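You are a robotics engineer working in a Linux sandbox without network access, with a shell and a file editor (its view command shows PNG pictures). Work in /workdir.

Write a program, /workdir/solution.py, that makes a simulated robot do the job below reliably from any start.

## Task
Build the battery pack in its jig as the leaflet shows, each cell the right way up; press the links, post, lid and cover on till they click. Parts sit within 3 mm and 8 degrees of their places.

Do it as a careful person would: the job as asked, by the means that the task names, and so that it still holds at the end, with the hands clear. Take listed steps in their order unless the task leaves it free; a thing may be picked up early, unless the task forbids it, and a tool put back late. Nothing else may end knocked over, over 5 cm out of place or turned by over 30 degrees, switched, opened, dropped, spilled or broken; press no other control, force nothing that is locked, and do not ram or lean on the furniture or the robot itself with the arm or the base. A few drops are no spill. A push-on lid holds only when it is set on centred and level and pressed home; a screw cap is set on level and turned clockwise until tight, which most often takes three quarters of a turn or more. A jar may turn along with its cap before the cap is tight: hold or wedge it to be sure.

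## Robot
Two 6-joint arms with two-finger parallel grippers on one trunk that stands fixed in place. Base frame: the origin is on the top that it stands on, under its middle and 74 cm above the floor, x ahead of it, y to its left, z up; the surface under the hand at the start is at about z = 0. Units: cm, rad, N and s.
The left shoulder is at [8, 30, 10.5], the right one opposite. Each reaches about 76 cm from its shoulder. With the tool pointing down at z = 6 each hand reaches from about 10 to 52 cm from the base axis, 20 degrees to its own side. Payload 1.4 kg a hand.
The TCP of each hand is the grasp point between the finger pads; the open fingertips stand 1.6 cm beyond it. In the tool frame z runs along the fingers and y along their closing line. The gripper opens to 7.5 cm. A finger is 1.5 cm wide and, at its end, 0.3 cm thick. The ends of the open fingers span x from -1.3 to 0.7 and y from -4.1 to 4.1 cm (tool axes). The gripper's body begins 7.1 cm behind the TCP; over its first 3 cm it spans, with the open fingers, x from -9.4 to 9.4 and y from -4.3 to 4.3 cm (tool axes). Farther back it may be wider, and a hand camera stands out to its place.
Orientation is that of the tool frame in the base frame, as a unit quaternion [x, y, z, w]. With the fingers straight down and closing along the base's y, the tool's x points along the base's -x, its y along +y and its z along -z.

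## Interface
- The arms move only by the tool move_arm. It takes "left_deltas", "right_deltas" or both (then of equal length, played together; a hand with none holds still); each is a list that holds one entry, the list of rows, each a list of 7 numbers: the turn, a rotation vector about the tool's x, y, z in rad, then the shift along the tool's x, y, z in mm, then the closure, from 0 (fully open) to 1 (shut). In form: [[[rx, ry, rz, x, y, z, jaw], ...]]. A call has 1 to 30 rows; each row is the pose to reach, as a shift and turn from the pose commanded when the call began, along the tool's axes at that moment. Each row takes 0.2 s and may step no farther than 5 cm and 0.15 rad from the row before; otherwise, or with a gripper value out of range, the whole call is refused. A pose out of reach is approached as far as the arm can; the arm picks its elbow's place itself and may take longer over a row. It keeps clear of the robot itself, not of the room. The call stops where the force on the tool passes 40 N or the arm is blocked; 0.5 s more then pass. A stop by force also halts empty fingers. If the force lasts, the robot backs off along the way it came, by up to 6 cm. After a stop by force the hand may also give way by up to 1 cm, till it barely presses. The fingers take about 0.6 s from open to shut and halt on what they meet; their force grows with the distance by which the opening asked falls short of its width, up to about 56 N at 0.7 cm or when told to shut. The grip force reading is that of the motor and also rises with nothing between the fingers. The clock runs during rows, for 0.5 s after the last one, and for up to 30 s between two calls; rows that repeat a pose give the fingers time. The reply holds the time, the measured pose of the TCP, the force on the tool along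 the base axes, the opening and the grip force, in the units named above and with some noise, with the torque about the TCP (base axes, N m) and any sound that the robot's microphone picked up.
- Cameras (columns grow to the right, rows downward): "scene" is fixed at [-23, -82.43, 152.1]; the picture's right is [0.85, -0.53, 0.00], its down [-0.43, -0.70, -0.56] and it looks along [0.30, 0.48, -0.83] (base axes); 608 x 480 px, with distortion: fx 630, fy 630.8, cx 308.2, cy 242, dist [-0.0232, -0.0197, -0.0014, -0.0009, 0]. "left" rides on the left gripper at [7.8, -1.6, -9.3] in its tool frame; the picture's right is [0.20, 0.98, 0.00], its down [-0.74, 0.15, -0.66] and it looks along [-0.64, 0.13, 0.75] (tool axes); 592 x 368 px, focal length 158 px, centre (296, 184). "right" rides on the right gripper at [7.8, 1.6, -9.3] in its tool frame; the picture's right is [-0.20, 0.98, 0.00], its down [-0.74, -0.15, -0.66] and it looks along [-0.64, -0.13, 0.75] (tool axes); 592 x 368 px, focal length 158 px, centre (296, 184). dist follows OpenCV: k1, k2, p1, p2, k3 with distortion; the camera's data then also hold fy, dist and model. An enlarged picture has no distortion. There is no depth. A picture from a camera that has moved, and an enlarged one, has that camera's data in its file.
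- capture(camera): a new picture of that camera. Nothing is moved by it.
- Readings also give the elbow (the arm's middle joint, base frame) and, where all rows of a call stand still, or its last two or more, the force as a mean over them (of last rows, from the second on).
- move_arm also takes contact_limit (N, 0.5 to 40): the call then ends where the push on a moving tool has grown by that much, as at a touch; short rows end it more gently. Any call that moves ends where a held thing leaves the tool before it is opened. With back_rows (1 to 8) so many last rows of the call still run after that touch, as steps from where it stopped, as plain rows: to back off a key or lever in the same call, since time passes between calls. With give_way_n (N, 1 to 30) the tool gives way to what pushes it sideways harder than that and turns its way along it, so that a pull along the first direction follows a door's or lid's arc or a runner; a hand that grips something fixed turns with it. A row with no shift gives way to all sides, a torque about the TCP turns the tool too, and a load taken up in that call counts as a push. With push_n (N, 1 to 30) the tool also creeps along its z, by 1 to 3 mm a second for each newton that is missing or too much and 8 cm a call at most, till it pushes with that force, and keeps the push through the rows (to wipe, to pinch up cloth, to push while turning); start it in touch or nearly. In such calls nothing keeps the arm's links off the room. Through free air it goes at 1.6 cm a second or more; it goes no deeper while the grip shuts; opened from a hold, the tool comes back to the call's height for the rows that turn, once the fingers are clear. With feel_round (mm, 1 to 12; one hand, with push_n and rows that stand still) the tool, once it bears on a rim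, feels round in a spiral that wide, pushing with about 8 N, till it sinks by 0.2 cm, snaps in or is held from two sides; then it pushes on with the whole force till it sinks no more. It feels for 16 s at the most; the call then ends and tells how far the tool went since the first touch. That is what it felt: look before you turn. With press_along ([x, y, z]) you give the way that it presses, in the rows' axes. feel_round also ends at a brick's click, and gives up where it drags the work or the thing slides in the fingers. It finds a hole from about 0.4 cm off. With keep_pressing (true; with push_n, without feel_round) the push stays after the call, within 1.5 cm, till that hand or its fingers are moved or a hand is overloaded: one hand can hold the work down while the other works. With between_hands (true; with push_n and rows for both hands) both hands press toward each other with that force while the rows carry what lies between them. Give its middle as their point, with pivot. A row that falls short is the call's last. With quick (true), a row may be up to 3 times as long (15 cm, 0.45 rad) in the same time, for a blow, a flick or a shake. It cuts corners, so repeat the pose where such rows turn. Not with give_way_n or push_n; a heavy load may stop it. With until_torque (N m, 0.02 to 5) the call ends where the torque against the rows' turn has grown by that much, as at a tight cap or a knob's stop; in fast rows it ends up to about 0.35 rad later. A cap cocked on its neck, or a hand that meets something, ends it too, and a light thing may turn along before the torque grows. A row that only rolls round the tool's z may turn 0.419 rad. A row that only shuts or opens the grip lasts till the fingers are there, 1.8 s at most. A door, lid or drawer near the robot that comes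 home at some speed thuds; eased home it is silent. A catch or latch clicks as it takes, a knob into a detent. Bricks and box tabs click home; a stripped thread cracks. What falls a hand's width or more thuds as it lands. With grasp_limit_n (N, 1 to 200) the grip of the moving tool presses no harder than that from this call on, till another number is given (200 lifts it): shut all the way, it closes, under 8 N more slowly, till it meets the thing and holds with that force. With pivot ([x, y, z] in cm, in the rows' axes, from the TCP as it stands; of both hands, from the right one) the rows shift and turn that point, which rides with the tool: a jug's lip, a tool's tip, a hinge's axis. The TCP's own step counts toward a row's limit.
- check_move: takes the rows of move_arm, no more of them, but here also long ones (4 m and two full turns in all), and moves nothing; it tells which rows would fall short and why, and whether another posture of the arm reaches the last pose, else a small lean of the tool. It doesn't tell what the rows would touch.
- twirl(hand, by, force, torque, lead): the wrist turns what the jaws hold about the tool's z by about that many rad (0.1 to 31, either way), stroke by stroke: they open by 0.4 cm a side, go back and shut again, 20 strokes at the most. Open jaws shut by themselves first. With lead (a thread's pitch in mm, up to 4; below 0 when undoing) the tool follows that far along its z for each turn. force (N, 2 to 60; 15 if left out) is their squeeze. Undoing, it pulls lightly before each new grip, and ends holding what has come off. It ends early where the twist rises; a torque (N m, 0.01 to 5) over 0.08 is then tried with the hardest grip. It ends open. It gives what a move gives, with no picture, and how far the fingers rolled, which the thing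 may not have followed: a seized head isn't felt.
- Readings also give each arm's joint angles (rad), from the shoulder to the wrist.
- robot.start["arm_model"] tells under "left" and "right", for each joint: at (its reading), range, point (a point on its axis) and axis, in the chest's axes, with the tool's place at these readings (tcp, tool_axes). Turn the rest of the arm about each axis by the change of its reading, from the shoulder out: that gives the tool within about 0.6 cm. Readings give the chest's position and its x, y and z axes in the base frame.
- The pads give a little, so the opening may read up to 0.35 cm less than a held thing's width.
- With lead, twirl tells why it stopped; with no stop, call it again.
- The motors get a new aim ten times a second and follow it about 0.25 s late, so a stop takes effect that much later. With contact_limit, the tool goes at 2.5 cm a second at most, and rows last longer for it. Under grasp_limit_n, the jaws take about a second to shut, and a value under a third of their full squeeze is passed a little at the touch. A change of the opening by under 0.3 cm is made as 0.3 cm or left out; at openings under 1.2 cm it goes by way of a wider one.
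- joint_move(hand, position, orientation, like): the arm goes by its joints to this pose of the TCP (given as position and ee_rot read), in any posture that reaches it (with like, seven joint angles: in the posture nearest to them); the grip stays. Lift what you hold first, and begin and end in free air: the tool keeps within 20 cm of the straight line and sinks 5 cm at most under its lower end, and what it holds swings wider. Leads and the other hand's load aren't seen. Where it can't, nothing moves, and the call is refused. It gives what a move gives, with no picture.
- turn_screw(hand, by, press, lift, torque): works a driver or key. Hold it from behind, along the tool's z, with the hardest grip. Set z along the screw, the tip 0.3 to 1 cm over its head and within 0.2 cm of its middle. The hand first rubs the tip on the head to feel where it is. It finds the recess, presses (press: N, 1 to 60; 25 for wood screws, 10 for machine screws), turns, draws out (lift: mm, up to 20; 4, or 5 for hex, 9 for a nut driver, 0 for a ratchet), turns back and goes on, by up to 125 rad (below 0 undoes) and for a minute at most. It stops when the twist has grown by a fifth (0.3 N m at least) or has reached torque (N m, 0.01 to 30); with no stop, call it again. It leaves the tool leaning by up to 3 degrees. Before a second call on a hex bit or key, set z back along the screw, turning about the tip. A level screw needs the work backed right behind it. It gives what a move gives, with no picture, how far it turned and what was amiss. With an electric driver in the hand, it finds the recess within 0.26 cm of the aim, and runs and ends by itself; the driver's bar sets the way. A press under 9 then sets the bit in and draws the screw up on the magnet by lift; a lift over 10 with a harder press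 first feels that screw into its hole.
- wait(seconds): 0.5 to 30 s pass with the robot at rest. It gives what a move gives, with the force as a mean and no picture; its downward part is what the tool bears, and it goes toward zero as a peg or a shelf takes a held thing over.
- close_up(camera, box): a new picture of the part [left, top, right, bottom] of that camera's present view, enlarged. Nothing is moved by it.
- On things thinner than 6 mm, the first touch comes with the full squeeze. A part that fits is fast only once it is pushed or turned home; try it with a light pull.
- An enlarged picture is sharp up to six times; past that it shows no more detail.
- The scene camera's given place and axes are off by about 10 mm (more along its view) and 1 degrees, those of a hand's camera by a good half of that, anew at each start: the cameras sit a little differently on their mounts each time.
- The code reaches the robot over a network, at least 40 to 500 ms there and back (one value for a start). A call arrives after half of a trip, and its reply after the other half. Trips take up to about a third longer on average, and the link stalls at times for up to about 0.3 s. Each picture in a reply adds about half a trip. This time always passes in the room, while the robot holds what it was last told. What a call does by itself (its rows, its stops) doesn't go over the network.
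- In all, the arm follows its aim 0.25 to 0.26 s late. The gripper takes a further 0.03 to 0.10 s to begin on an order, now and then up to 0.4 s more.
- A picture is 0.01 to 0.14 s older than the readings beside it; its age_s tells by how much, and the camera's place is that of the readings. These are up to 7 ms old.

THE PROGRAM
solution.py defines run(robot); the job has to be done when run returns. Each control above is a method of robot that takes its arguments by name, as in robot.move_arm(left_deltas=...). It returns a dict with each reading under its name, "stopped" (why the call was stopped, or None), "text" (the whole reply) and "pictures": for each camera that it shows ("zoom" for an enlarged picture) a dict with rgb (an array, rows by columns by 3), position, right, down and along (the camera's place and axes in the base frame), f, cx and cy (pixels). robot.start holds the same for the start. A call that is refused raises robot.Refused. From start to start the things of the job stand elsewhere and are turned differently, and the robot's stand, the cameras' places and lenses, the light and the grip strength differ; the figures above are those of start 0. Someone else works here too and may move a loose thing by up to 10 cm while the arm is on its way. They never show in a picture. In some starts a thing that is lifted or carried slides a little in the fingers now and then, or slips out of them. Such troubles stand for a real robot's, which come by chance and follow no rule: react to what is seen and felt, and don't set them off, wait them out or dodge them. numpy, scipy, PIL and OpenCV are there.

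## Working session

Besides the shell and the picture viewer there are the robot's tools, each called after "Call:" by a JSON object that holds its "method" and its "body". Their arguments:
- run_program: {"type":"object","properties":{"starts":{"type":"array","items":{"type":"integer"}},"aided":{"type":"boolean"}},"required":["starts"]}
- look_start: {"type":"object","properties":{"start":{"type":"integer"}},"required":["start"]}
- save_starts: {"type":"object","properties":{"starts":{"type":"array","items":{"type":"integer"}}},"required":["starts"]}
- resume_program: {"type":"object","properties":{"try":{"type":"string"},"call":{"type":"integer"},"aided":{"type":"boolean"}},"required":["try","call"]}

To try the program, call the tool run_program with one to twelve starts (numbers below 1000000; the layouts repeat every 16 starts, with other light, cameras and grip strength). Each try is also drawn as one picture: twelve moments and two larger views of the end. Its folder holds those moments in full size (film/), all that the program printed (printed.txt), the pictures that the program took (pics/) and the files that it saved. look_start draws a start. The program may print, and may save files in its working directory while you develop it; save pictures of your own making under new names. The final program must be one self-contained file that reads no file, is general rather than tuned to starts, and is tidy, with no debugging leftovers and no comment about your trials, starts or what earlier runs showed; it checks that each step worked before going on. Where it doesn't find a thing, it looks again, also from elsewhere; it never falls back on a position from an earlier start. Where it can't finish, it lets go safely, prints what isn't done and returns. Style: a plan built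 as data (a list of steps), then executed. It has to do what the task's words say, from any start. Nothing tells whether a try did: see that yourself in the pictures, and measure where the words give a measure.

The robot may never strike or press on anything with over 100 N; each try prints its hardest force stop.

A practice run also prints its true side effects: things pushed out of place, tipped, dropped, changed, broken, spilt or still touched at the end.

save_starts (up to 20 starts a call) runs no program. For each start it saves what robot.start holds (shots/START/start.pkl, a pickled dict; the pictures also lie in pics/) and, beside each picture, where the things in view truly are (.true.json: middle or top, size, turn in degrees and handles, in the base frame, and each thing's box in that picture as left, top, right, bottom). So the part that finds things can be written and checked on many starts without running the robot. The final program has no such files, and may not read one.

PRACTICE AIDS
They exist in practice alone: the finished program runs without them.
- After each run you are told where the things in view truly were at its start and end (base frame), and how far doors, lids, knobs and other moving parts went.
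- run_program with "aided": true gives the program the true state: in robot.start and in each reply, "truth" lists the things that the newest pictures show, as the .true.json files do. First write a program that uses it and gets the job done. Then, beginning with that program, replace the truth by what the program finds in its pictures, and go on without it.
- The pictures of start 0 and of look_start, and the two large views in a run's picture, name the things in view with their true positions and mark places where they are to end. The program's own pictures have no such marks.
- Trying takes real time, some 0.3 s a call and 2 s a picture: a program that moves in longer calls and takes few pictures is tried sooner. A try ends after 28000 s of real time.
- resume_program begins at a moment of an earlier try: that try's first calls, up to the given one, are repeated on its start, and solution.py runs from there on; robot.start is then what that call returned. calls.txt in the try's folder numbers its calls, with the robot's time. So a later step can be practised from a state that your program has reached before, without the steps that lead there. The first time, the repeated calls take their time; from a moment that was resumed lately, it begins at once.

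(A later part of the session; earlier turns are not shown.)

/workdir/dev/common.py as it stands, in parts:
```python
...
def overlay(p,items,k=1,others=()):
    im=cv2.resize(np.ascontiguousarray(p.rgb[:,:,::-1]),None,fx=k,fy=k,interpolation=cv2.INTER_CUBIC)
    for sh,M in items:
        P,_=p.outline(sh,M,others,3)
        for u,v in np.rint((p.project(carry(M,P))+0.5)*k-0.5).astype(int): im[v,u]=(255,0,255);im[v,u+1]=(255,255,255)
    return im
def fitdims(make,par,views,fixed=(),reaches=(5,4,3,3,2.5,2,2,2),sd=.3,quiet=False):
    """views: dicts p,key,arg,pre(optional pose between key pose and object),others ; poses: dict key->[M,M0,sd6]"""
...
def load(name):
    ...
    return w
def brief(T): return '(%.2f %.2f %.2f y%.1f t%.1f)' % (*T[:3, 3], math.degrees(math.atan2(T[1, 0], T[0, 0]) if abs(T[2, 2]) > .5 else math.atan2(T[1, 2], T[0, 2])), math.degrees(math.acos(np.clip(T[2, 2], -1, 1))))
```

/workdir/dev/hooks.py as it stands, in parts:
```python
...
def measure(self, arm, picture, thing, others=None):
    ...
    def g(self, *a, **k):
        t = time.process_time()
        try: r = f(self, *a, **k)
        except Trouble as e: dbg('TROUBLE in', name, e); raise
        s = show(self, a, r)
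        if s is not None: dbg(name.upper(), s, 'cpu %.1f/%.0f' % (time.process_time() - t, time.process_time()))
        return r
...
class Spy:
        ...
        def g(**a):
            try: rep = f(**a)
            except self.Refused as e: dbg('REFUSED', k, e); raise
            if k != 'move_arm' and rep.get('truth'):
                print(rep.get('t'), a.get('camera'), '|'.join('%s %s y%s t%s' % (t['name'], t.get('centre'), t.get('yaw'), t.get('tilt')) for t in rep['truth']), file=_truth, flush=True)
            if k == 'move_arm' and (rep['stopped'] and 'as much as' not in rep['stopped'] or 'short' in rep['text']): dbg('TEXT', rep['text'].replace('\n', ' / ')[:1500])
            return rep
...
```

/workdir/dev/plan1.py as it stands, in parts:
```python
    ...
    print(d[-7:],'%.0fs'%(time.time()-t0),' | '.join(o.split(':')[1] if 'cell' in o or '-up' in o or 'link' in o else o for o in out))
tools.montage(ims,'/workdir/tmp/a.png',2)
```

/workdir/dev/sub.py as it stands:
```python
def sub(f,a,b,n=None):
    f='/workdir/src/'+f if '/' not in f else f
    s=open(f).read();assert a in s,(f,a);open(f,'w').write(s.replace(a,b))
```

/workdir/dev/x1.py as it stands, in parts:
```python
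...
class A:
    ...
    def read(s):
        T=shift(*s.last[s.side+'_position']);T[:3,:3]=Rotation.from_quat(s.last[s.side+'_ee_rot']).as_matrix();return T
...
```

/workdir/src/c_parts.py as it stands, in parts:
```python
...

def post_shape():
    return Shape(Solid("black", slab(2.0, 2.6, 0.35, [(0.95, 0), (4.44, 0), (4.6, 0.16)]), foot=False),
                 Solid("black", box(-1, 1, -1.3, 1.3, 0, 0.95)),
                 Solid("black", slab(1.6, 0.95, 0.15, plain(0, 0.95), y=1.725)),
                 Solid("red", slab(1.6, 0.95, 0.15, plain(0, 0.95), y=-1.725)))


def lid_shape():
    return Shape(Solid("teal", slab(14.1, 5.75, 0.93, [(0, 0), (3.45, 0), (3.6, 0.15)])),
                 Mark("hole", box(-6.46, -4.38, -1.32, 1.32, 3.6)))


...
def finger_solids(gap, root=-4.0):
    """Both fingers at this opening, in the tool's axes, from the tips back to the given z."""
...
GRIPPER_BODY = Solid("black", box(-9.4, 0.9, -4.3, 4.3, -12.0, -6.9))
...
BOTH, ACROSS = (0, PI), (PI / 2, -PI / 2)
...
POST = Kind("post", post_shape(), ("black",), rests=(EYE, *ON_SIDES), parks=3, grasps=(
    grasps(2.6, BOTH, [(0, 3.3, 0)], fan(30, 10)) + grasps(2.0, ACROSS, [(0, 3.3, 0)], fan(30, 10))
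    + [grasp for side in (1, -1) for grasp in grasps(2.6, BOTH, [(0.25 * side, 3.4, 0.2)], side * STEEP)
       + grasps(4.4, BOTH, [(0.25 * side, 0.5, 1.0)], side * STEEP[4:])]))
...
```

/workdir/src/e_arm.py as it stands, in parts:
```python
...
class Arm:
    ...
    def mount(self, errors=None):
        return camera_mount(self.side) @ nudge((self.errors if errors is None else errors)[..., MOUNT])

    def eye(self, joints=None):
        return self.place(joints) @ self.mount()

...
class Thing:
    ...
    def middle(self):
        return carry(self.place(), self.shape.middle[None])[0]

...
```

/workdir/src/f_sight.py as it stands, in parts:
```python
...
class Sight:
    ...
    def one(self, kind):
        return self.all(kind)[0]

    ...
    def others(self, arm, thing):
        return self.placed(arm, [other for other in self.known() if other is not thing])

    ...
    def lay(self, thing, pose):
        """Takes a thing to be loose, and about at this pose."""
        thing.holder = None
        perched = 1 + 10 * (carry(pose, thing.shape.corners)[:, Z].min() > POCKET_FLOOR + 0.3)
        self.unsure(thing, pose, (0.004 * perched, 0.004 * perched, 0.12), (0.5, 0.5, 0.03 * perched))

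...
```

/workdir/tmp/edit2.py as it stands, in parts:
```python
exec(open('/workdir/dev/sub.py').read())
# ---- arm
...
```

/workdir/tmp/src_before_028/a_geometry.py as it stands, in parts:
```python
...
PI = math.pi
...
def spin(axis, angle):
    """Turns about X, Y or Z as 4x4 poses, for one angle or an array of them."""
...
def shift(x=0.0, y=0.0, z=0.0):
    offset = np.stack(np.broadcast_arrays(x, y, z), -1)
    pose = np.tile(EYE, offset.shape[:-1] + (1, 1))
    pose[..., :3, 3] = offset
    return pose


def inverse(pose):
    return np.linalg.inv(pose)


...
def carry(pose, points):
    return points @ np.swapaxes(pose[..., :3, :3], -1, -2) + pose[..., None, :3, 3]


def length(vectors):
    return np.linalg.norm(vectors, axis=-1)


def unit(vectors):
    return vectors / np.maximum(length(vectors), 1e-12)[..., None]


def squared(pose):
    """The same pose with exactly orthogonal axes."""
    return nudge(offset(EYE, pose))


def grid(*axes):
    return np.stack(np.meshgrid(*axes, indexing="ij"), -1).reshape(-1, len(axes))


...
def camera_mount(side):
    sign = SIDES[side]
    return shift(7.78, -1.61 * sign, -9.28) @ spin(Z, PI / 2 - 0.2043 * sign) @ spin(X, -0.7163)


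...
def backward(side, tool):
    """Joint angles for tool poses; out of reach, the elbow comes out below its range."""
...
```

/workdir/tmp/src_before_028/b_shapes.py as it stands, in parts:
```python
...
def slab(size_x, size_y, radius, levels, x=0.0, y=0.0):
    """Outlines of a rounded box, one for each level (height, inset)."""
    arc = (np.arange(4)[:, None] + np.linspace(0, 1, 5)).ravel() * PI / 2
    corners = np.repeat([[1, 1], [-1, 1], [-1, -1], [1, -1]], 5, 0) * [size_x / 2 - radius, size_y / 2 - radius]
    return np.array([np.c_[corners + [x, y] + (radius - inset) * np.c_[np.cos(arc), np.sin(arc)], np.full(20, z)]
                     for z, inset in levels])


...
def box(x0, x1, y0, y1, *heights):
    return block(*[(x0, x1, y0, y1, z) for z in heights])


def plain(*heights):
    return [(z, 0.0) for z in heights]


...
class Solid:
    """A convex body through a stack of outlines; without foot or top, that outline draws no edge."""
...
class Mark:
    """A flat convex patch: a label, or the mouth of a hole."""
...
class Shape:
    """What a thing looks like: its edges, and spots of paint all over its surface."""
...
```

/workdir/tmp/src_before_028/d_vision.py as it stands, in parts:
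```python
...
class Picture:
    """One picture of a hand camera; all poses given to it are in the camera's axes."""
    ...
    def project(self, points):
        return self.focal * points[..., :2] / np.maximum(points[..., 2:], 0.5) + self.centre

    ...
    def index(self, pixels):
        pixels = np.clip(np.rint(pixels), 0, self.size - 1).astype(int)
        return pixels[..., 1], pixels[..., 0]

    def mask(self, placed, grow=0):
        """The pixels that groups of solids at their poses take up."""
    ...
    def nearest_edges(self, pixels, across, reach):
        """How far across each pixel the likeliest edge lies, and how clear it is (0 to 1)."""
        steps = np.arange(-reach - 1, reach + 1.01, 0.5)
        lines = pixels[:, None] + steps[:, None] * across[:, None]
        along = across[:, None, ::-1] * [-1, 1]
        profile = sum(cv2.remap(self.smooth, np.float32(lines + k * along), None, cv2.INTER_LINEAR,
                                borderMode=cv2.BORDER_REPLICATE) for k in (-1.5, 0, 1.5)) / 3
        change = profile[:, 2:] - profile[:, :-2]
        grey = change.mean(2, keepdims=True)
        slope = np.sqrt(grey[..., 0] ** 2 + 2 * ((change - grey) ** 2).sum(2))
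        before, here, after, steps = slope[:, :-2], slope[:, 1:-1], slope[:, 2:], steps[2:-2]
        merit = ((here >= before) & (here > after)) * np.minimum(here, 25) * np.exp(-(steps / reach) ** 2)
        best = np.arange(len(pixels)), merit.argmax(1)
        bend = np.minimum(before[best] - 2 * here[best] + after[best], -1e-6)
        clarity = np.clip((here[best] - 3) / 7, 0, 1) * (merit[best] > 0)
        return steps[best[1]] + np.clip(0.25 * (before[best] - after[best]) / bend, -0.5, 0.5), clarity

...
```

```bash
cd /workdir && cp -r src tmp/src_before_032 && ls runs/029_start67/pics | head -8; cat runs/029_start67/pics/010*.json; echo; head -20 runs/029_start67/calls.txt; for s in 64 65 73 77; do echo == $s; tail -n 1 runs/029_start$s/truth.txt | cut -c1-200; ls runs/029_start$s | tr '\n' ' '; grep -h "tilt\| t[1-9]" runs/029_start$s/truth.txt | tr '|' '\n' | grep -v " t0$\| t180$\|post" | sed 's/^[0-9.]* [a-z]* //' | uniq | sort | uniq -c | sort -rn | head -8; done
```

```text
000_left.json
000_left.png
000_right.json
000_right.png
000_scene.json
000_scene.png
003_right.json
003_right.png
{"position": [8.94, -15.6, 26.32], "right": [-0.8603, 0.5098, -0.0003], "down": [0.3862, 0.6521, 0.6524], "along": [0.3328, 0.5611, -0.7578], "f": 480.8, "cx": 423.7, "cy": 188.6, "age_s": 0.04}
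1 2.2 s move_arm
2 4.4 s move_arm
3 4.8 s capture
4 5.3 s close_up
5 7.6 s move_arm
6 13.0 s move_arm
7 13.4 s capture
8 14.2 s close_up
9 17.9 s close_up
10 19.4 s close_up
11 21.0 s close_up
12 22.4 s close_up
13 23.7 s close_up
14 24.9 s close_up
15 25.7 s close_up
16 26.4 s close_up
17 27.1 s close_up
18 27.9 s close_up
19 29.5 s close_up
20 32.5 s move_arm
== 64
None right pack base [28.0, 1.9, 3.1] y-81.0 t0|green cell [27.7, -4.0, 2.9] y-137.0 t0|green cell [26.2, 26.0, 2.5] y-24.0 t90|green cell [26.7, 1.3, 2.9] y43.0 t0|green cell [27.3, -1.3, 2.9] y134.0
calls.txt dbg film film.png out.txt pics printed.txt solution.py state.pkl state_00.pkl state_01.pkl state_02.pkl state_03.pkl state_04.pkl state_05.pkl state_06.pkl state_07.pkl state_08.pkl state_09.pkl state_10.pkl trouble_01.pkl trouble_02.pkl trouble_03.pkl trouble_04.pkl truth.txt       4 green cell [26.2, 26.0, 2.5] y-24.0 t90
      4 green cell [26.0, 25.6, 2.5] y-35.0 t105
      2 green cell [29.4, 1.8, 8.5] y110.0 t179
      1 heat sensor [45.2, -10.9, 5.1] y-81.0 t1
      1 green cell [8.4, 16.4, 1.1] y37.0 t90
      1 green cell [8.4, 16.3, 3.9] y37.0 t90
      1 green cell [38.8, 6.3, 4.9] y60.0 t1
      1 green cell [33.2, 19.2, 5.5] y-81.0 t178
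== 65
None right pack base [34.0, 3.9, 3.5] y-72.0 t14|green cell [26.4, 26.6, 2.5] y-81.0 t180|green cell [14.3, 26.4, 2.2] y175.0 t0|green cell [27.1, 22.4, 2.5] y-81.0 t180|green cell [27.7, 18.3, 2.5] y
calls.txt dbg film film.png out.txt pics printed.txt solution.py state.pkl trouble_01.pkl trouble_02.pkl trouble_03.pkl truth.txt      54 None right pack base [34.0, 3.9, 3.5] y-72.0 t14
     53 None left pack base [34.0, 3.9, 3.5] y-72.0 t14
      1 None left pack base [37.8, 5.1, 5.3] y-96.0 t1
== 73
None right pack base [32.3, -36.6, 4.1] y135.0 t0|green cell [38.8, 6.9, 2.2] y-177.0 t0|green cell [31.4, -8.4, 2.5] y-81.0 t180|green cell [21.1, -15.4, 2.2] y93.0 t0|green cell [32.1, -12.6, 2.5] y
calls.txt dbg film film.png out.txt pics printed.txt solution.py state.pkl trouble_01.pkl trouble_02.pkl trouble_03.pkl trouble_04.pkl trouble_05.pkl trouble_06.pkl trouble_07.pkl truth.txt       1 None right pack base [47.3, -12.3, 5.7] y-82.0 t1
      1 None right pack base [33.2, -33.9, 4.7] y99.0 t3
      1 None right pack base [33.1, -34.2, 4.7] y99.0 t1
      1 None right pack base [33.0, -33.9, 4.6] y99.0 t1
      1 None right pack base [18.1, -57.1, 4.9] y31.0 t4
      1 None right pack base [17.4, -0.3, 5.0] y-119.0 t7
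== 77
None left pack base [33.0, -33.1, 3.1] y-81.0 t0|green cell [33.9, -30.6, 2.9] y111.0 t0|green cell [33.4, -28.0, 2.9] y-68.0 t180|green cell [32.1, -3.9, 2.5] y-72.0 t89|green cell [31.9, -11.0, 2.5]
calls.txt dbg film film.png out.txt pics printed.txt solution.py state.pkl state_00.pkl state_01.pkl state_02.pkl state_03.pkl state_04.pkl state_05.pkl state_06.pkl state_07.pkl state_08.pkl state_09.pkl state_hopeless1.pkl state_hopeless2.pkl state_hopeless3.pkl state_hopeless4.pkl state_hopeless5.pkl trouble_01.pkl trouble_02.pkl trouble_03.pkl trouble_04.pkl truth.txt     566 green cell [32.1, -3.9, 2.5] y-72.0 t89
    554 green cell [31.9, -11.0, 2.5] y-164.0 t90
      3 green cell [17.1, -6.3, 1.1] y-150.0 t90
      2 green cell [34.3, -33.5, 8.8] y164.0 t179
      2 green cell [33.6, -27.7, 9.1] y-67.0 t179
      2 green cell [32.6, -38.8, 8.4] y-61.0 t1
      2 green cell [31.5, -30.9, 9.2] y65.0 t179
      1 heat sensor [33.2, -34.9, 6.1] y62.0 t1
```

```bash
cd /workdir && cat >> dev/common.py <<'E'
import re
_gaps={}
def at(w,run,n):
    """arm and picture of call n of a run; sets the arm's joints and gap"""
    f=glob.glob(run+'/pics/%03d_*.png'%n)[0];d=json.load(open(f[:-3]+'json'));d['rgb']=cv2.imread(f)[:,:,::-1].copy()
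    cam=np.eye(4);cam[:3,:3]=np.c_[d['right'],d['down'],d['along']];cam[:3,3]=d['position'];cam=squared(cam)
    if run not in _gaps:
        _gaps[run]=[(float(m.group(2)),m.group(1),float(m.group(3))) for m in (re.match(r'  P (.) t([\d.]+).* g([-\d.]+) ',l) for l in open(run+'/out.txt')) if m],{int(l.split()[0]):float(l.split()[1]) for l in open(run+'/calls.txt')}
    t=_gaps[run][1][n];last=[g for g in _gaps[run][0] if g[0]<=t+.05][-1]
    arm=w.arms[last[1]=='r'];arm.gap=last[2];arm.joints=arm.joints_at_look=backward(arm.side,cam@inverse(camera_mount(arm.side)))
    p=Picture(d,arm.balance,arm.table);p.covered=p.mask([(finger_solids(arm.gap,-6.9)+[GRIPPER_BODY],inverse(arm.mount()))],1+p.focal/200);return arm,p
def calls(run,what='close_up'): return [int(l.split()[0]) for l in open(run+'/calls.txt') if what in l]
E
cat > tmp/p1.py <<'E'
exec(open('/workdir/dev/common.py').read())
# close-ups in which the post shows
out=[]
for run in sorted(glob.glob('runs/029_start*')+glob.glob('runs/027_start*')):
    if not os.path.exists(run+'/state.pkl'): continue
    st=[f for f in ('state_15.pkl','state.pkl') if os.path.exists(run+'/'+f)][0]
    w=load(run+'/'+st);post=w.one(POST)
    if post.pose is None: print(run,'no post');continue
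    ns=[]
    for n in calls(run)[2:]:
        d=json.load(open(glob.glob(run+'/pics/%03d_*.json'%n)[0]));v=post.middle()-d['position'];z=v@d['along']
        if z<5: continue
        u=np.array([v@d['right'],v@d['down']])/z*d['f']+[d['cx'],d['cy']]
        if abs(u-[296,184]).max()<90 and d['f']*2.5/z>45: ns.append(n)
    print(run,st,brief(post.pose),ns);out.append((run,st,ns))
pickle.dump(out,open('tmp/postpics.pkl','wb'))
E
python3 tmp/p1.py
```

```text
Traceback (most recent call last):
  File "/workdir/tmp/p1.py", line 11, in <module>
    d=json.load(open(glob.glob(run+'/pics/%03d_*.json'%n)[0]));v=post.middle()-d['position'];z=v@d['along']
                     ~~~~~~~~~~~~~~~~~~~~~~~~~~~~~~~~~~~~^^^
IndexError: list index out of range
```

```bash
cd /workdir && for d in runs/029*; do echo $d $(ls $d/pics/*.png | wc -l) $(grep -c "close_up\|capture" $d/calls.txt) $(ls $d/pics | sed 's/_.*//' | sort -n | tail -1) $(wc -l < $d/calls.txt); done; ls runs/029_start67/pics | grep png | sort -n | head -30 | tr '\n' ' '
```

```text
runs/029_start64 599 596 1281 1216
runs/029_start65 616 613 1055 994
runs/029_start67 516 513 1314 1240
runs/029_start68 211 208 835 781
runs/029_start69 183 180 706 656
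runs/029_start70 227 224 715 667
runs/029_start71 225 222 840 786
runs/029_start72 323 320 797 742
runs/029_start73 540 537 1222 1157
runs/029_start74 293 290 1473 1406
runs/029_start75 257 254 730 678
runs/029_start77 782 779 1454 1384
000_left.png 000_right.png 000_scene.png 003_right.png 004_zoom.png 009_right.png 010_zoom.png 011_zoom.png 012_zoom.png 014_zoom.png 015_zoom.png 016_zoom.png 017_zoom.png 019_zoom.png 020_zoom.png 021_zoom.png 022_zoom.png 023_zoom.png 026_right.png 027_zoom.png 028_zoom.png 029_zoom.png 030_zoom.png 032_zoom.png 033_zoom.png 034_zoom.png 036_zoom.png 037_zoom.png 038_zoom.png 040_zoom.png 
```

```bash
cd /workdir && python3 - <<'E'
s=open('dev/common.py').read();s=s[:s.index('import re\n_gaps')]
s+='''import re,functools
@functools.cache
def shots(run):
    """(file, json, side, gap, time) of every picture that the program took"""
    fs=sorted(glob.glob(run+'/pics/*.png'),key=lambda f:int(os.path.basename(f).split('_')[0]))[3:]
    P=[(float(m.group(2)),m.group(1),float(m.group(3))) for m in (re.match(r'  P (.) t([\\d.]+).* g([-\\d.]+) ',l) for l in open(run+'/out.txt')) if m]
    ts=[float(l.split()[1]) for l in open(run+'/calls.txt') if 'close_up' in l or 'capture' in l];out=[]
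    for f,t in zip(fs,ts):
        last=[g for g in P if g[0]<=t+.05][-1];out.append((f,json.load(open(f[:-3]+'json')),last[1],last[2],t))
    return out
def at(w,run,n):
    """arm and n-th picture of a run; sets the arm's joints and gap"""
    f,d,side,gap,t=shots(run)[n];d=dict(d,rgb=cv2.imread(f)[:,:,::-1].copy())
    cam=np.eye(4);cam[:3,:3]=np.c_[d['right'],d['down'],d['along']];cam[:3,3]=d['position'];cam=squared(cam)
    arm=w.arms[side=='r'];arm.gap=gap;arm.joints=arm.joints_at_look=backward(arm.side,cam@inverse(camera_mount(arm.side)))
    p=Picture(d,arm.balance,arm.table);p.covered=p.mask([(finger_solids(arm.gap,-6.9)+[GRIPPER_BODY],inverse(arm.mount()))],1+p.focal/200);return arm,p
def showing(w,run,point,radius,t0=0,t1=1e9,off=110,big=40):
    ns=[]
    for n,(f,d,side,gap,t) in enumerate(shots(run)):
        if n<2 or not t0<=t<=t1 or 'zoom' not in f: continue
        arm=w.arms[side=='r'];cam=np.eye(4);cam[:3,:3]=np.c_[d['right'],d['down'],d['along']];cam[:3,3]=d['position']
        v=carry(inverse(arm.eye(backward(arm.side,squared(cam)@inverse(camera_mount(arm.side))))),np.array([point],float))[0]
        if v[2]>5 and abs(v[:2]/v[2]*d['f']+[d['cx'],d['cy']]-[296,184]).max()<off and d['f']*radius/v[2]>big: ns.append(n)
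    return ns
'''
open('dev/common.py','w').write(s)
E
cat > tmp/p1.py <<'E'
exec(open('/workdir/dev/common.py').read())
out=[]
for run in sorted(glob.glob('runs/029_start*')+glob.glob('runs/027_start*')):
    if not os.path.exists(run+'/state.pkl'): continue
    st=[f for f in ('state_15.pkl','state.pkl') if os.path.exists(run+'/'+f)][0]
    w=load(run+'/'+st);post=w.one(POST)
    if post.pose is None: print(run,'no post');continue
    ns=showing(w,run,post.middle(),2.5,off=70)
    print(run,st,brief(post.pose),len(ns),ns[:20]);out.append((run,st,ns))
pickle.dump(out,open('tmp/postpics.pkl','wb'))
E
python3 tmp/p1.py
```

```text
runs/027_start49 state_15.pkl (9.75 -16.77 0.99 y-162.3 t90.0) 10 [15, 186, 188, 190, 192, 194, 196, 197, 198, 199]
runs/027_start51 state.pkl (18.04 1.39 1.00 y-126.8 t90.0) 4 [13, 21, 36, 42]
runs/027_start55 state.pkl (17.98 -29.04 0.99 y-63.6 t90.1) 1 [21]
runs/027_start56 state.pkl (39.29 -60.69 0.99 y0.0 t90.1) 1 [22]
runs/027_start60 state.pkl (32.49 -59.39 1.00 y70.3 t90.0) 3 [33, 36, 74]
runs/027_start62 state.pkl (12.39 -16.14 0.99 y85.2 t90.0) 1 [14]
runs/029_start64 state.pkl (14.11 -18.52 1.00 y-115.8 t90.0) 0 []
runs/029_start65 state.pkl (10.27 -16.06 1.00 y-165.5 t90.0) 1 [11]
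runs/029_start67 state_15.pkl (17.97 1.79 0.99 y-125.3 t90.1) 130 [13, 20, 35, 40, 182, 184, 186, 188, 196, 198, 200, 202, 204, 206, 208, 210, 212, 214, 223, 225]
runs/029_start68 state_15.pkl (25.77 -23.66 0.99 y-87.1 t90.1) 3 [10, 187, 188]
runs/029_start69 state_15.pkl (11.51 -14.84 0.99 y39.5 t90.1) 3 [10, 154, 155]
runs/029_start70 state_15.pkl (37.46 -23.95 0.99 y152.1 t90.0) 10 [11, 18, 27, 28, 30, 52, 69, 71, 197, 198]
runs/029_start71 state_15.pkl (18.49 -30.05 0.99 y-61.6 t90.1) 2 [200, 201]
runs/029_start72 state_15.pkl (38.35 -62.15 0.99 y-2.6 t90.1) 6 [24, 64, 189, 191, 193, 194]
runs/029_start73 state.pkl (9.27 -43.35 1.00 y-67.9 t90.1) 1 [33]
runs/029_start74 state_15.pkl (25.90 -34.12 1.00 y-91.8 t90.1) 31 [17, 24, 202, 204, 206, 208, 210, 212, 214, 216, 218, 220, 222, 224, 226, 228, 230, 232, 234, 236]
runs/029_start75 state_15.pkl (11.57 -13.70 0.99 y-116.3 t90.0) 30 [13, 153, 157, 161, 165, 169, 173, 177, 181, 185, 189, 193, 197, 201, 205, 209, 212, 214, 216, 220]
runs/029_start77 state.pkl (13.14 -62.43 1.00 y65.6 t90.1) 1 [27]
```

```bash
cd /workdir && cat > tmp/p2.py <<'E'
exec(open('/workdir/dev/common.py').read())
ims=[];V=[]
for run,st,ns in pickle.load(open('tmp/postpics.pkl','rb')):
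    w=load(run+'/'+st);post=w.one(POST);P0=post.pose;seen=[]
    for n in ns:
        arm,p=at(w,run,n)
        if any(length(arm.eye()[:3,3]-e)<2 for e in seen) or len(seen)>3: continue
        seen.append(arm.eye()[:3,3]);w.lay(post,P0);s=w.measure(arm,p,post)
        if s.paint>.5 and s.edges>.4: V.append((run,st,n,s.pose,P0));print(run,n,'%.2f %.2f'%(s.edges,s.paint))
        else: continue
        # rectified top face and side faces
        faces=[]
        for O,U,Vv in (([0,0,4.6],[0,1,0],[1,0,0]),([0,1.3,3.4],[0,0,1],[1,0,0]),([0,-1.3,3.4],[0,0,1],[1,0,0]),([0,0,0],[0,1,0],[1,0,0])):
            g=grid(np.linspace(-1.5,1.5,120),np.linspace(-1.5,1.5,120));pts=O+g[:,1:]*U+g[:,:1]*Vv
            nrm=np.array(O,float)*([0,0,1] if O[1]==0 else [0,1,0])-([0,0,1] if O==[0,0,0] else 0)
            eye=inverse(s.pose)[:3,3];c=unit(eye-O)@unit(nrm)
            if c>.35:
                px=np.float32(p.project(carry(s.pose,pts))).reshape(120,120,2);im=cv2.remap(p.rgb[:,:,::-1].copy(),px,None,cv2.INTER_LINEAR);im=np.uint8(np.clip(im*2.,0,255));im=cv2.resize(im,None,fx=1.5,fy=1.5)
                for k in range(7): im[:4,k*30-1:k*30+1]=255;im[k*30-1:k*30+1,:4]=255
                cv2.putText(im,str(O),(5,172),0,.4,(0,255,255));ims.append((str(O),im))
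pickle.dump(V,open('tmp/postviews.pkl','wb'))
ims=[i for _,i in sorted(ims,key=lambda a:a[0])][:48]
while len(ims)%8: ims.append(ims[0]*0)
cv2.imwrite('tmp/a.png',np.vstack([np.hstack(ims[i:i+8]) for i in range(0,len(ims),8)]))
E
python3 tmp/p2.py | tr '\n' ';'
```

```text
runs/027_start49 15 0.90 0.94;runs/027_start49 186 0.62 0.75;runs/027_start49 196 0.79 0.85;runs/027_start51 13 0.46 0.74;runs/027_start51 21 0.52 0.73;runs/027_start51 36 0.63 0.77;runs/027_start51 42 0.52 0.77;runs/027_start55 21 0.74 0.87;runs/027_start56 22 0.65 0.71;runs/027_start60 33 0.46 0.59;runs/027_start60 36 0.60 0.63;runs/027_start60 74 0.57 0.52;runs/027_start62 14 0.84 0.92;runs/029_start65 11 0.90 0.95;runs/029_start67 13 0.54 0.80;runs/029_start67 20 0.58 0.74;runs/029_start67 35 0.71 0.76;runs/029_start67 40 0.57 0.80;runs/029_start68 10 0.73 0.64;runs/029_start68 187 0.89 0.96;runs/029_start68 188 0.41 0.95;runs/029_start69 10 0.78 0.96;runs/029_start69 154 0.71 0.92;runs/029_start70 11 0.50 0.68;runs/029_start70 18 0.53 0.75;runs/029_start70 27 0.56 0.79;runs/029_start70 30 0.59 0.78;runs/029_start71 200 0.86 0.89;runs/029_start71 201 0.45 0.95;runs/029_start72 24 0.54 0.71;runs/029_start72 64 0.61 0.65;runs/029_start72 189 0.63 0.88;runs/029_start73 33 0.72 0.74;runs/029_start74 17 0.76 0.69;runs/029_start74 24 0.72 0.82;runs/029_start74 202 0.59 0.79;runs/029_start74 210 0.83 0.85;runs/029_start75 13 0.78 0.95;runs/029_start75 153 0.54 0.88;runs/029_start75 214 0.73 0.82;runs/029_start75 245 0.53 0.87;runs/029_start77 27 0.58 0.60;
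```

View /workdir/tmp/a.png

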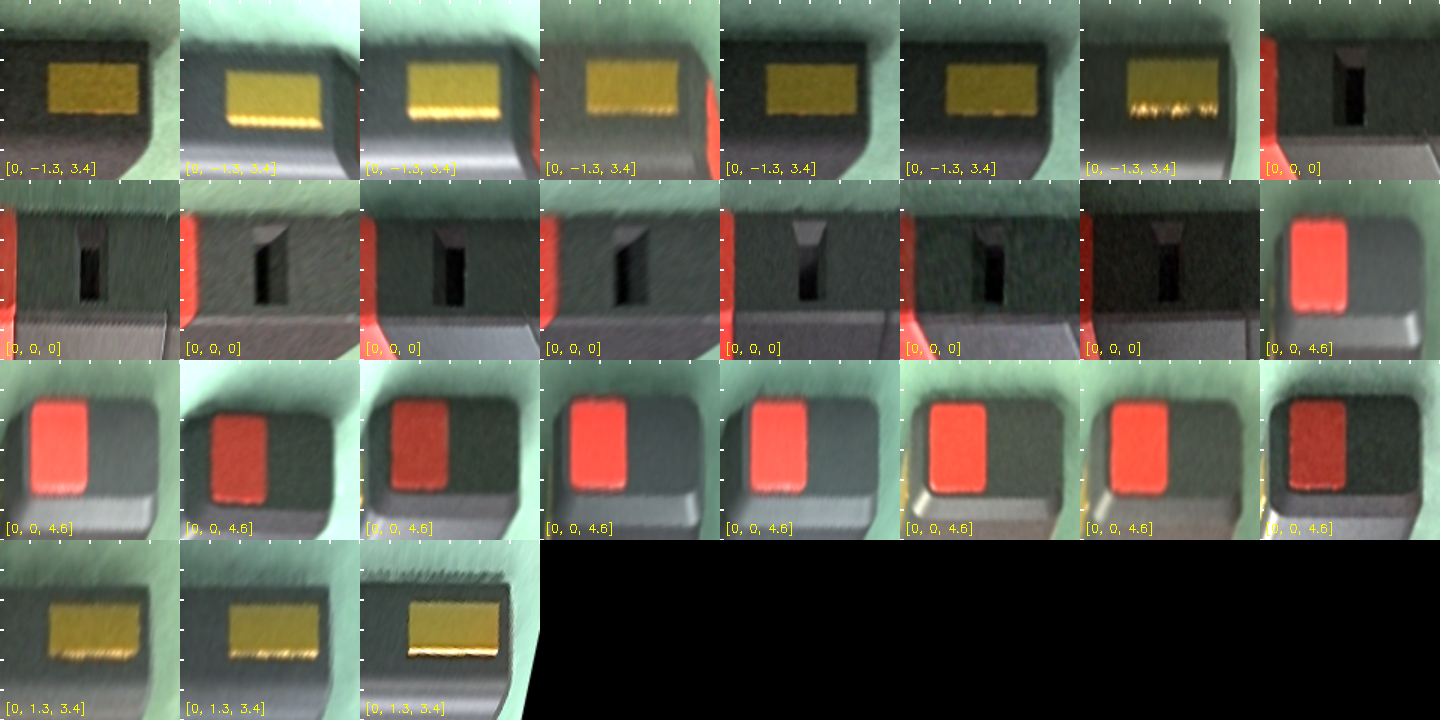

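```bash
cd /workdir && python3 - <<'E'
exec(open('dev/sub.py').read())
sub('d_vision.py','''        slope = np.sqrt(grey[..., 0] ** 2 + 2 * ((change - grey) ** 2).sum(2))
''','''        slope = np.sqrt(grey[..., 0] ** 2 + 2 * ((change - grey) ** 2).sum(2))
        slope *= np.clip(np.sqrt(100 / (profile[:, 1:-1].mean(2) + 1)), 1, 1.7)
''')
E
cat > tmp/p3.py <<'E'
exec(open('/workdir/dev/common.py').read())
def make(P,a):
    return Shape(Solid("black", slab(2*P['a'], 2*P['b'], P['r'], [(P['h'], 0), (4.6-P['c'], 0), (4.6, P['c'])]), foot=False),
                 Solid("black", box(-P['a2'], P['a2'], -P['b2'], P['b2'], 0, P['h'])),
                 Solid("black", slab(2*P['wa'], P['wb'], P['wr'], plain(0, P['wh']), y=P['wy'])),
                 Solid("red", slab(2*P['wa'], P['wb'], P['wr'], plain(0, P['wh']), y=-P['wy'])),
                 Mark("red",box(-P['mx'],P['mx'],P['m0'],P['m1'],P['mz'])),
                 *[Mark("any",carry(spin(Z,t)@shift(y=-P['cy'])@spin(X,PI/2),box(-P['cx'],P['cx'],P['c0'],P['c1'],0))) for t in BOTH])
par=dict(a=1,b=1.3,r=.35,h=.95,c=.16,a2=1,b2=1.3,wa=.8,wb=.95,wr=.15,wh=.95,wy=1.725,mx=.78,m0=-1,m1=-.05,mz=4.62,cy=1.32,cx=.42,c0=2.7,c1=4.2)
views=[];poses={};W={}
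for run,st,n,M,P0 in pickle.load(open('tmp/postviews.pkl','rb')):
    w=W.setdefault(run,None) or load(run+'/'+st);W[run]=w;arm,p=at(w,run,n);poses[run,n]=[M,M,[.03,.03,.03,.15,.15,.15]];views.append(dict(p=p,key=(run,n),others=w.others(arm,w.one(POST))))
par=fitdims(make,par,(views,poses),sd=.07)
sh=make(par,0);ims=[]
for v in views[::2][:20]:
    M=poses[v['key']][0];im=overlay(v['p'],[(sh,M)],1,v['others']);c=np.clip(np.int32(v['p'].project(carry(M,sh.middle[None]))[0]),130,[592-130,368-130]);ims.append(np.uint8(np.clip(1.5*im[c[1]-130:c[1]+130,c[0]-130:c[0]+130],0,255)))
cv2.imwrite('tmp/a.png',np.vstack([np.hstack(ims[i:i+5]) for i in range(0,20,5)]))
E
python3 tmp/p3.py
```

```text
q [0.44 0.78 0.86 0.95] a=1.022(7), b=1.290(2), r=0.339(14), h=1.023(7), c=0.210(6), a2=0.889(6), b2=1.262(3), wa=0.887(6), wb=0.974(12), wr=0.154(14), wh=0.949(6), wy=1.701(5), mx=0.742(8), m0=-1.020(6), m1=-0.076(6), mz=4.598(6), cy=1.298(3), cx=0.450(6), c0=2.686(8), c1=4.210(8)
```

View /workdir/tmp/a.png

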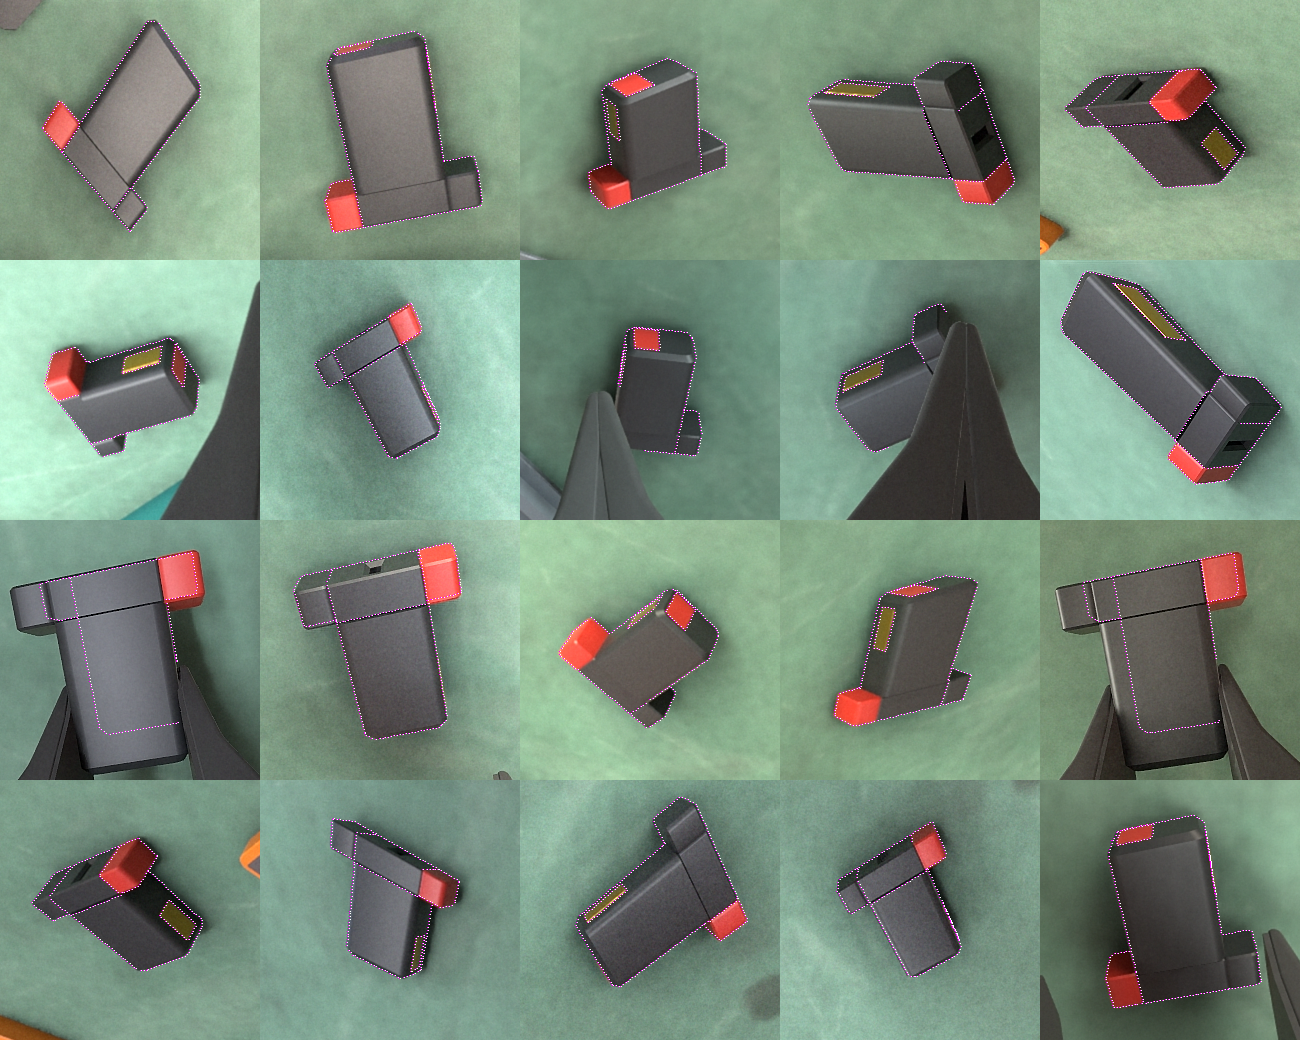

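```bash
cd /workdir && python3 - <<'E'
exec(open('dev/sub.py').read())
s=open('src/c_parts.py').read();a=s.index('def post_shape');b=s.index('def lid_shape')
s=s[:a]+'''def post_shape():
    contacts = [spin(Z, turn) @ shift(y=-1.3) @ spin(X, PI / 2) for turn in (0, PI)]
    return Shape(Solid("black", slab(2.02, 2.59, 0.34, [(1.0, 0), (4.39, 0), (4.6, 0.21)]), foot=False),
                 Solid("black", slab(1.78, 3.42, 0.13, plain(0, 0.97), y=0.48)),
                 Solid("red", slab(1.78, 0.97, 0.15, plain(0, 0.95), y=-1.7)),
                 Mark("red", box(-0.745, 0.745, -1.02, -0.075, 4.6)),
                 *[Mark("any", carry(pose, box(-0.45, 0.45, 2.69, 4.21, 0))) for pose in contacts])


'''+s[b:]
open('src/c_parts.py','w').write(s)
E
cat > tmp/p4.py <<'E'
exec(open('/workdir/dev/common.py').read())
W={};o=[]
for run,st,n,M,P0 in pickle.load(open('tmp/postviews.pkl','rb')):
    w=W.setdefault(run,None) or load(run+'/'+st);W[run]=w;arm,p=at(w,run,n);post=w.one(POST);r=[]
    for P in (P0,P0@spin(Z,PI)):
        w.lay(post,P);s=w.measure(arm,p,post);r+=[s.edges,s.paint]
    o.append(r);print(run[-2:],n,np.round(r,2),end='; ')
print(np.percentile(o,[0,10,50,90,100],axis=0))
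E
python3 tmp/p4.py
```

```text
49 15 [0.84 0.97 0.95 0.62]; 49 186 [0.87 0.88 0.89 0.35]; 49 196 [0.94 0.91 0.94 0.47]; 51 13 [0.67 0.93 0.61 0.27]; 51 21 [0.85 0.91 0.71 0.21]; 51 36 [0.9  0.94 0.91 0.26]; 51 42 [0.83 0.87 0.84 0.27]; 55 21 [0.9  0.89 0.89 0.39]; 56 22 [0.99 0.81 0.87 0.22]; 60 33 [0.8  0.76 0.64 0.14]; 60 36 [0.94 0.78 0.81 0.2 ]; 60 74 [0.89 0.74 0.7  0.1 ]; 62 14 [0.87 0.97 0.91 0.55]; 65 11 [0.9  1.   0.9  0.63]; 67 13 [0.77 0.95 0.56 0.25]; 67 20 [0.88 0.91 0.7  0.22]; 67 35 [0.91 0.94 0.9  0.38]; 67 40 [0.89 0.89 0.92 0.29]; 68 10 [0.89 0.76 0.9  0.28]; 68 187 [0.93 0.99 0.93 0.58]; 68 188 [0.52 0.99 0.26 0.7 ]; 69 10 [0.82 0.99 0.87 0.49]; 69 154 [0.85 0.97 0.91 0.47]; 70 11 [0.82 0.91 0.64 0.06]; 70 18 [0.85 0.91 0.72 0.17]; 70 27 [0.83 0.93 0.73 0.31]; 70 30 [0.92 0.91 0.82 0.43]; 71 200 [0.8  0.96 0.83 0.54]; 71 201 [0.42 0.99 0.28 0.64]; 72 24 [0.93 0.81 0.84 0.19]; 72 64 [0.97 0.74 0.9  0.23]; 72 189 [0.85 0.94 0.86 0.33]; 73 33 [0.94 0.76 0.87 0.28]; 74 17 [0.96 0.75 0.95 0.22]; 74 24 [0.89 0.92 0.94 0.37]; 74 202 [0.83 0.91 0.76 0.29]; 74 210 [0.9  0.86 0.82 0.35]; 75 13 [0.87 0.99 0.91 0.62]; 75 153 [0.8  0.97 0.76 0.37]; 75 214 [0.92 0.88 0.9  0.5 ]; 75 245 [0.73 0.93 0.7  0.29]; 77 27 [0.8  0.82 0.62 0.07]; [[0.418 0.739 0.264 0.063]
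 [0.769 0.759 0.62  0.172]
 [0.872 0.914 0.853 0.3  ]
 [0.938 0.989 0.929 0.616]
 [0.989 0.997 0.954 0.7  ]]
```

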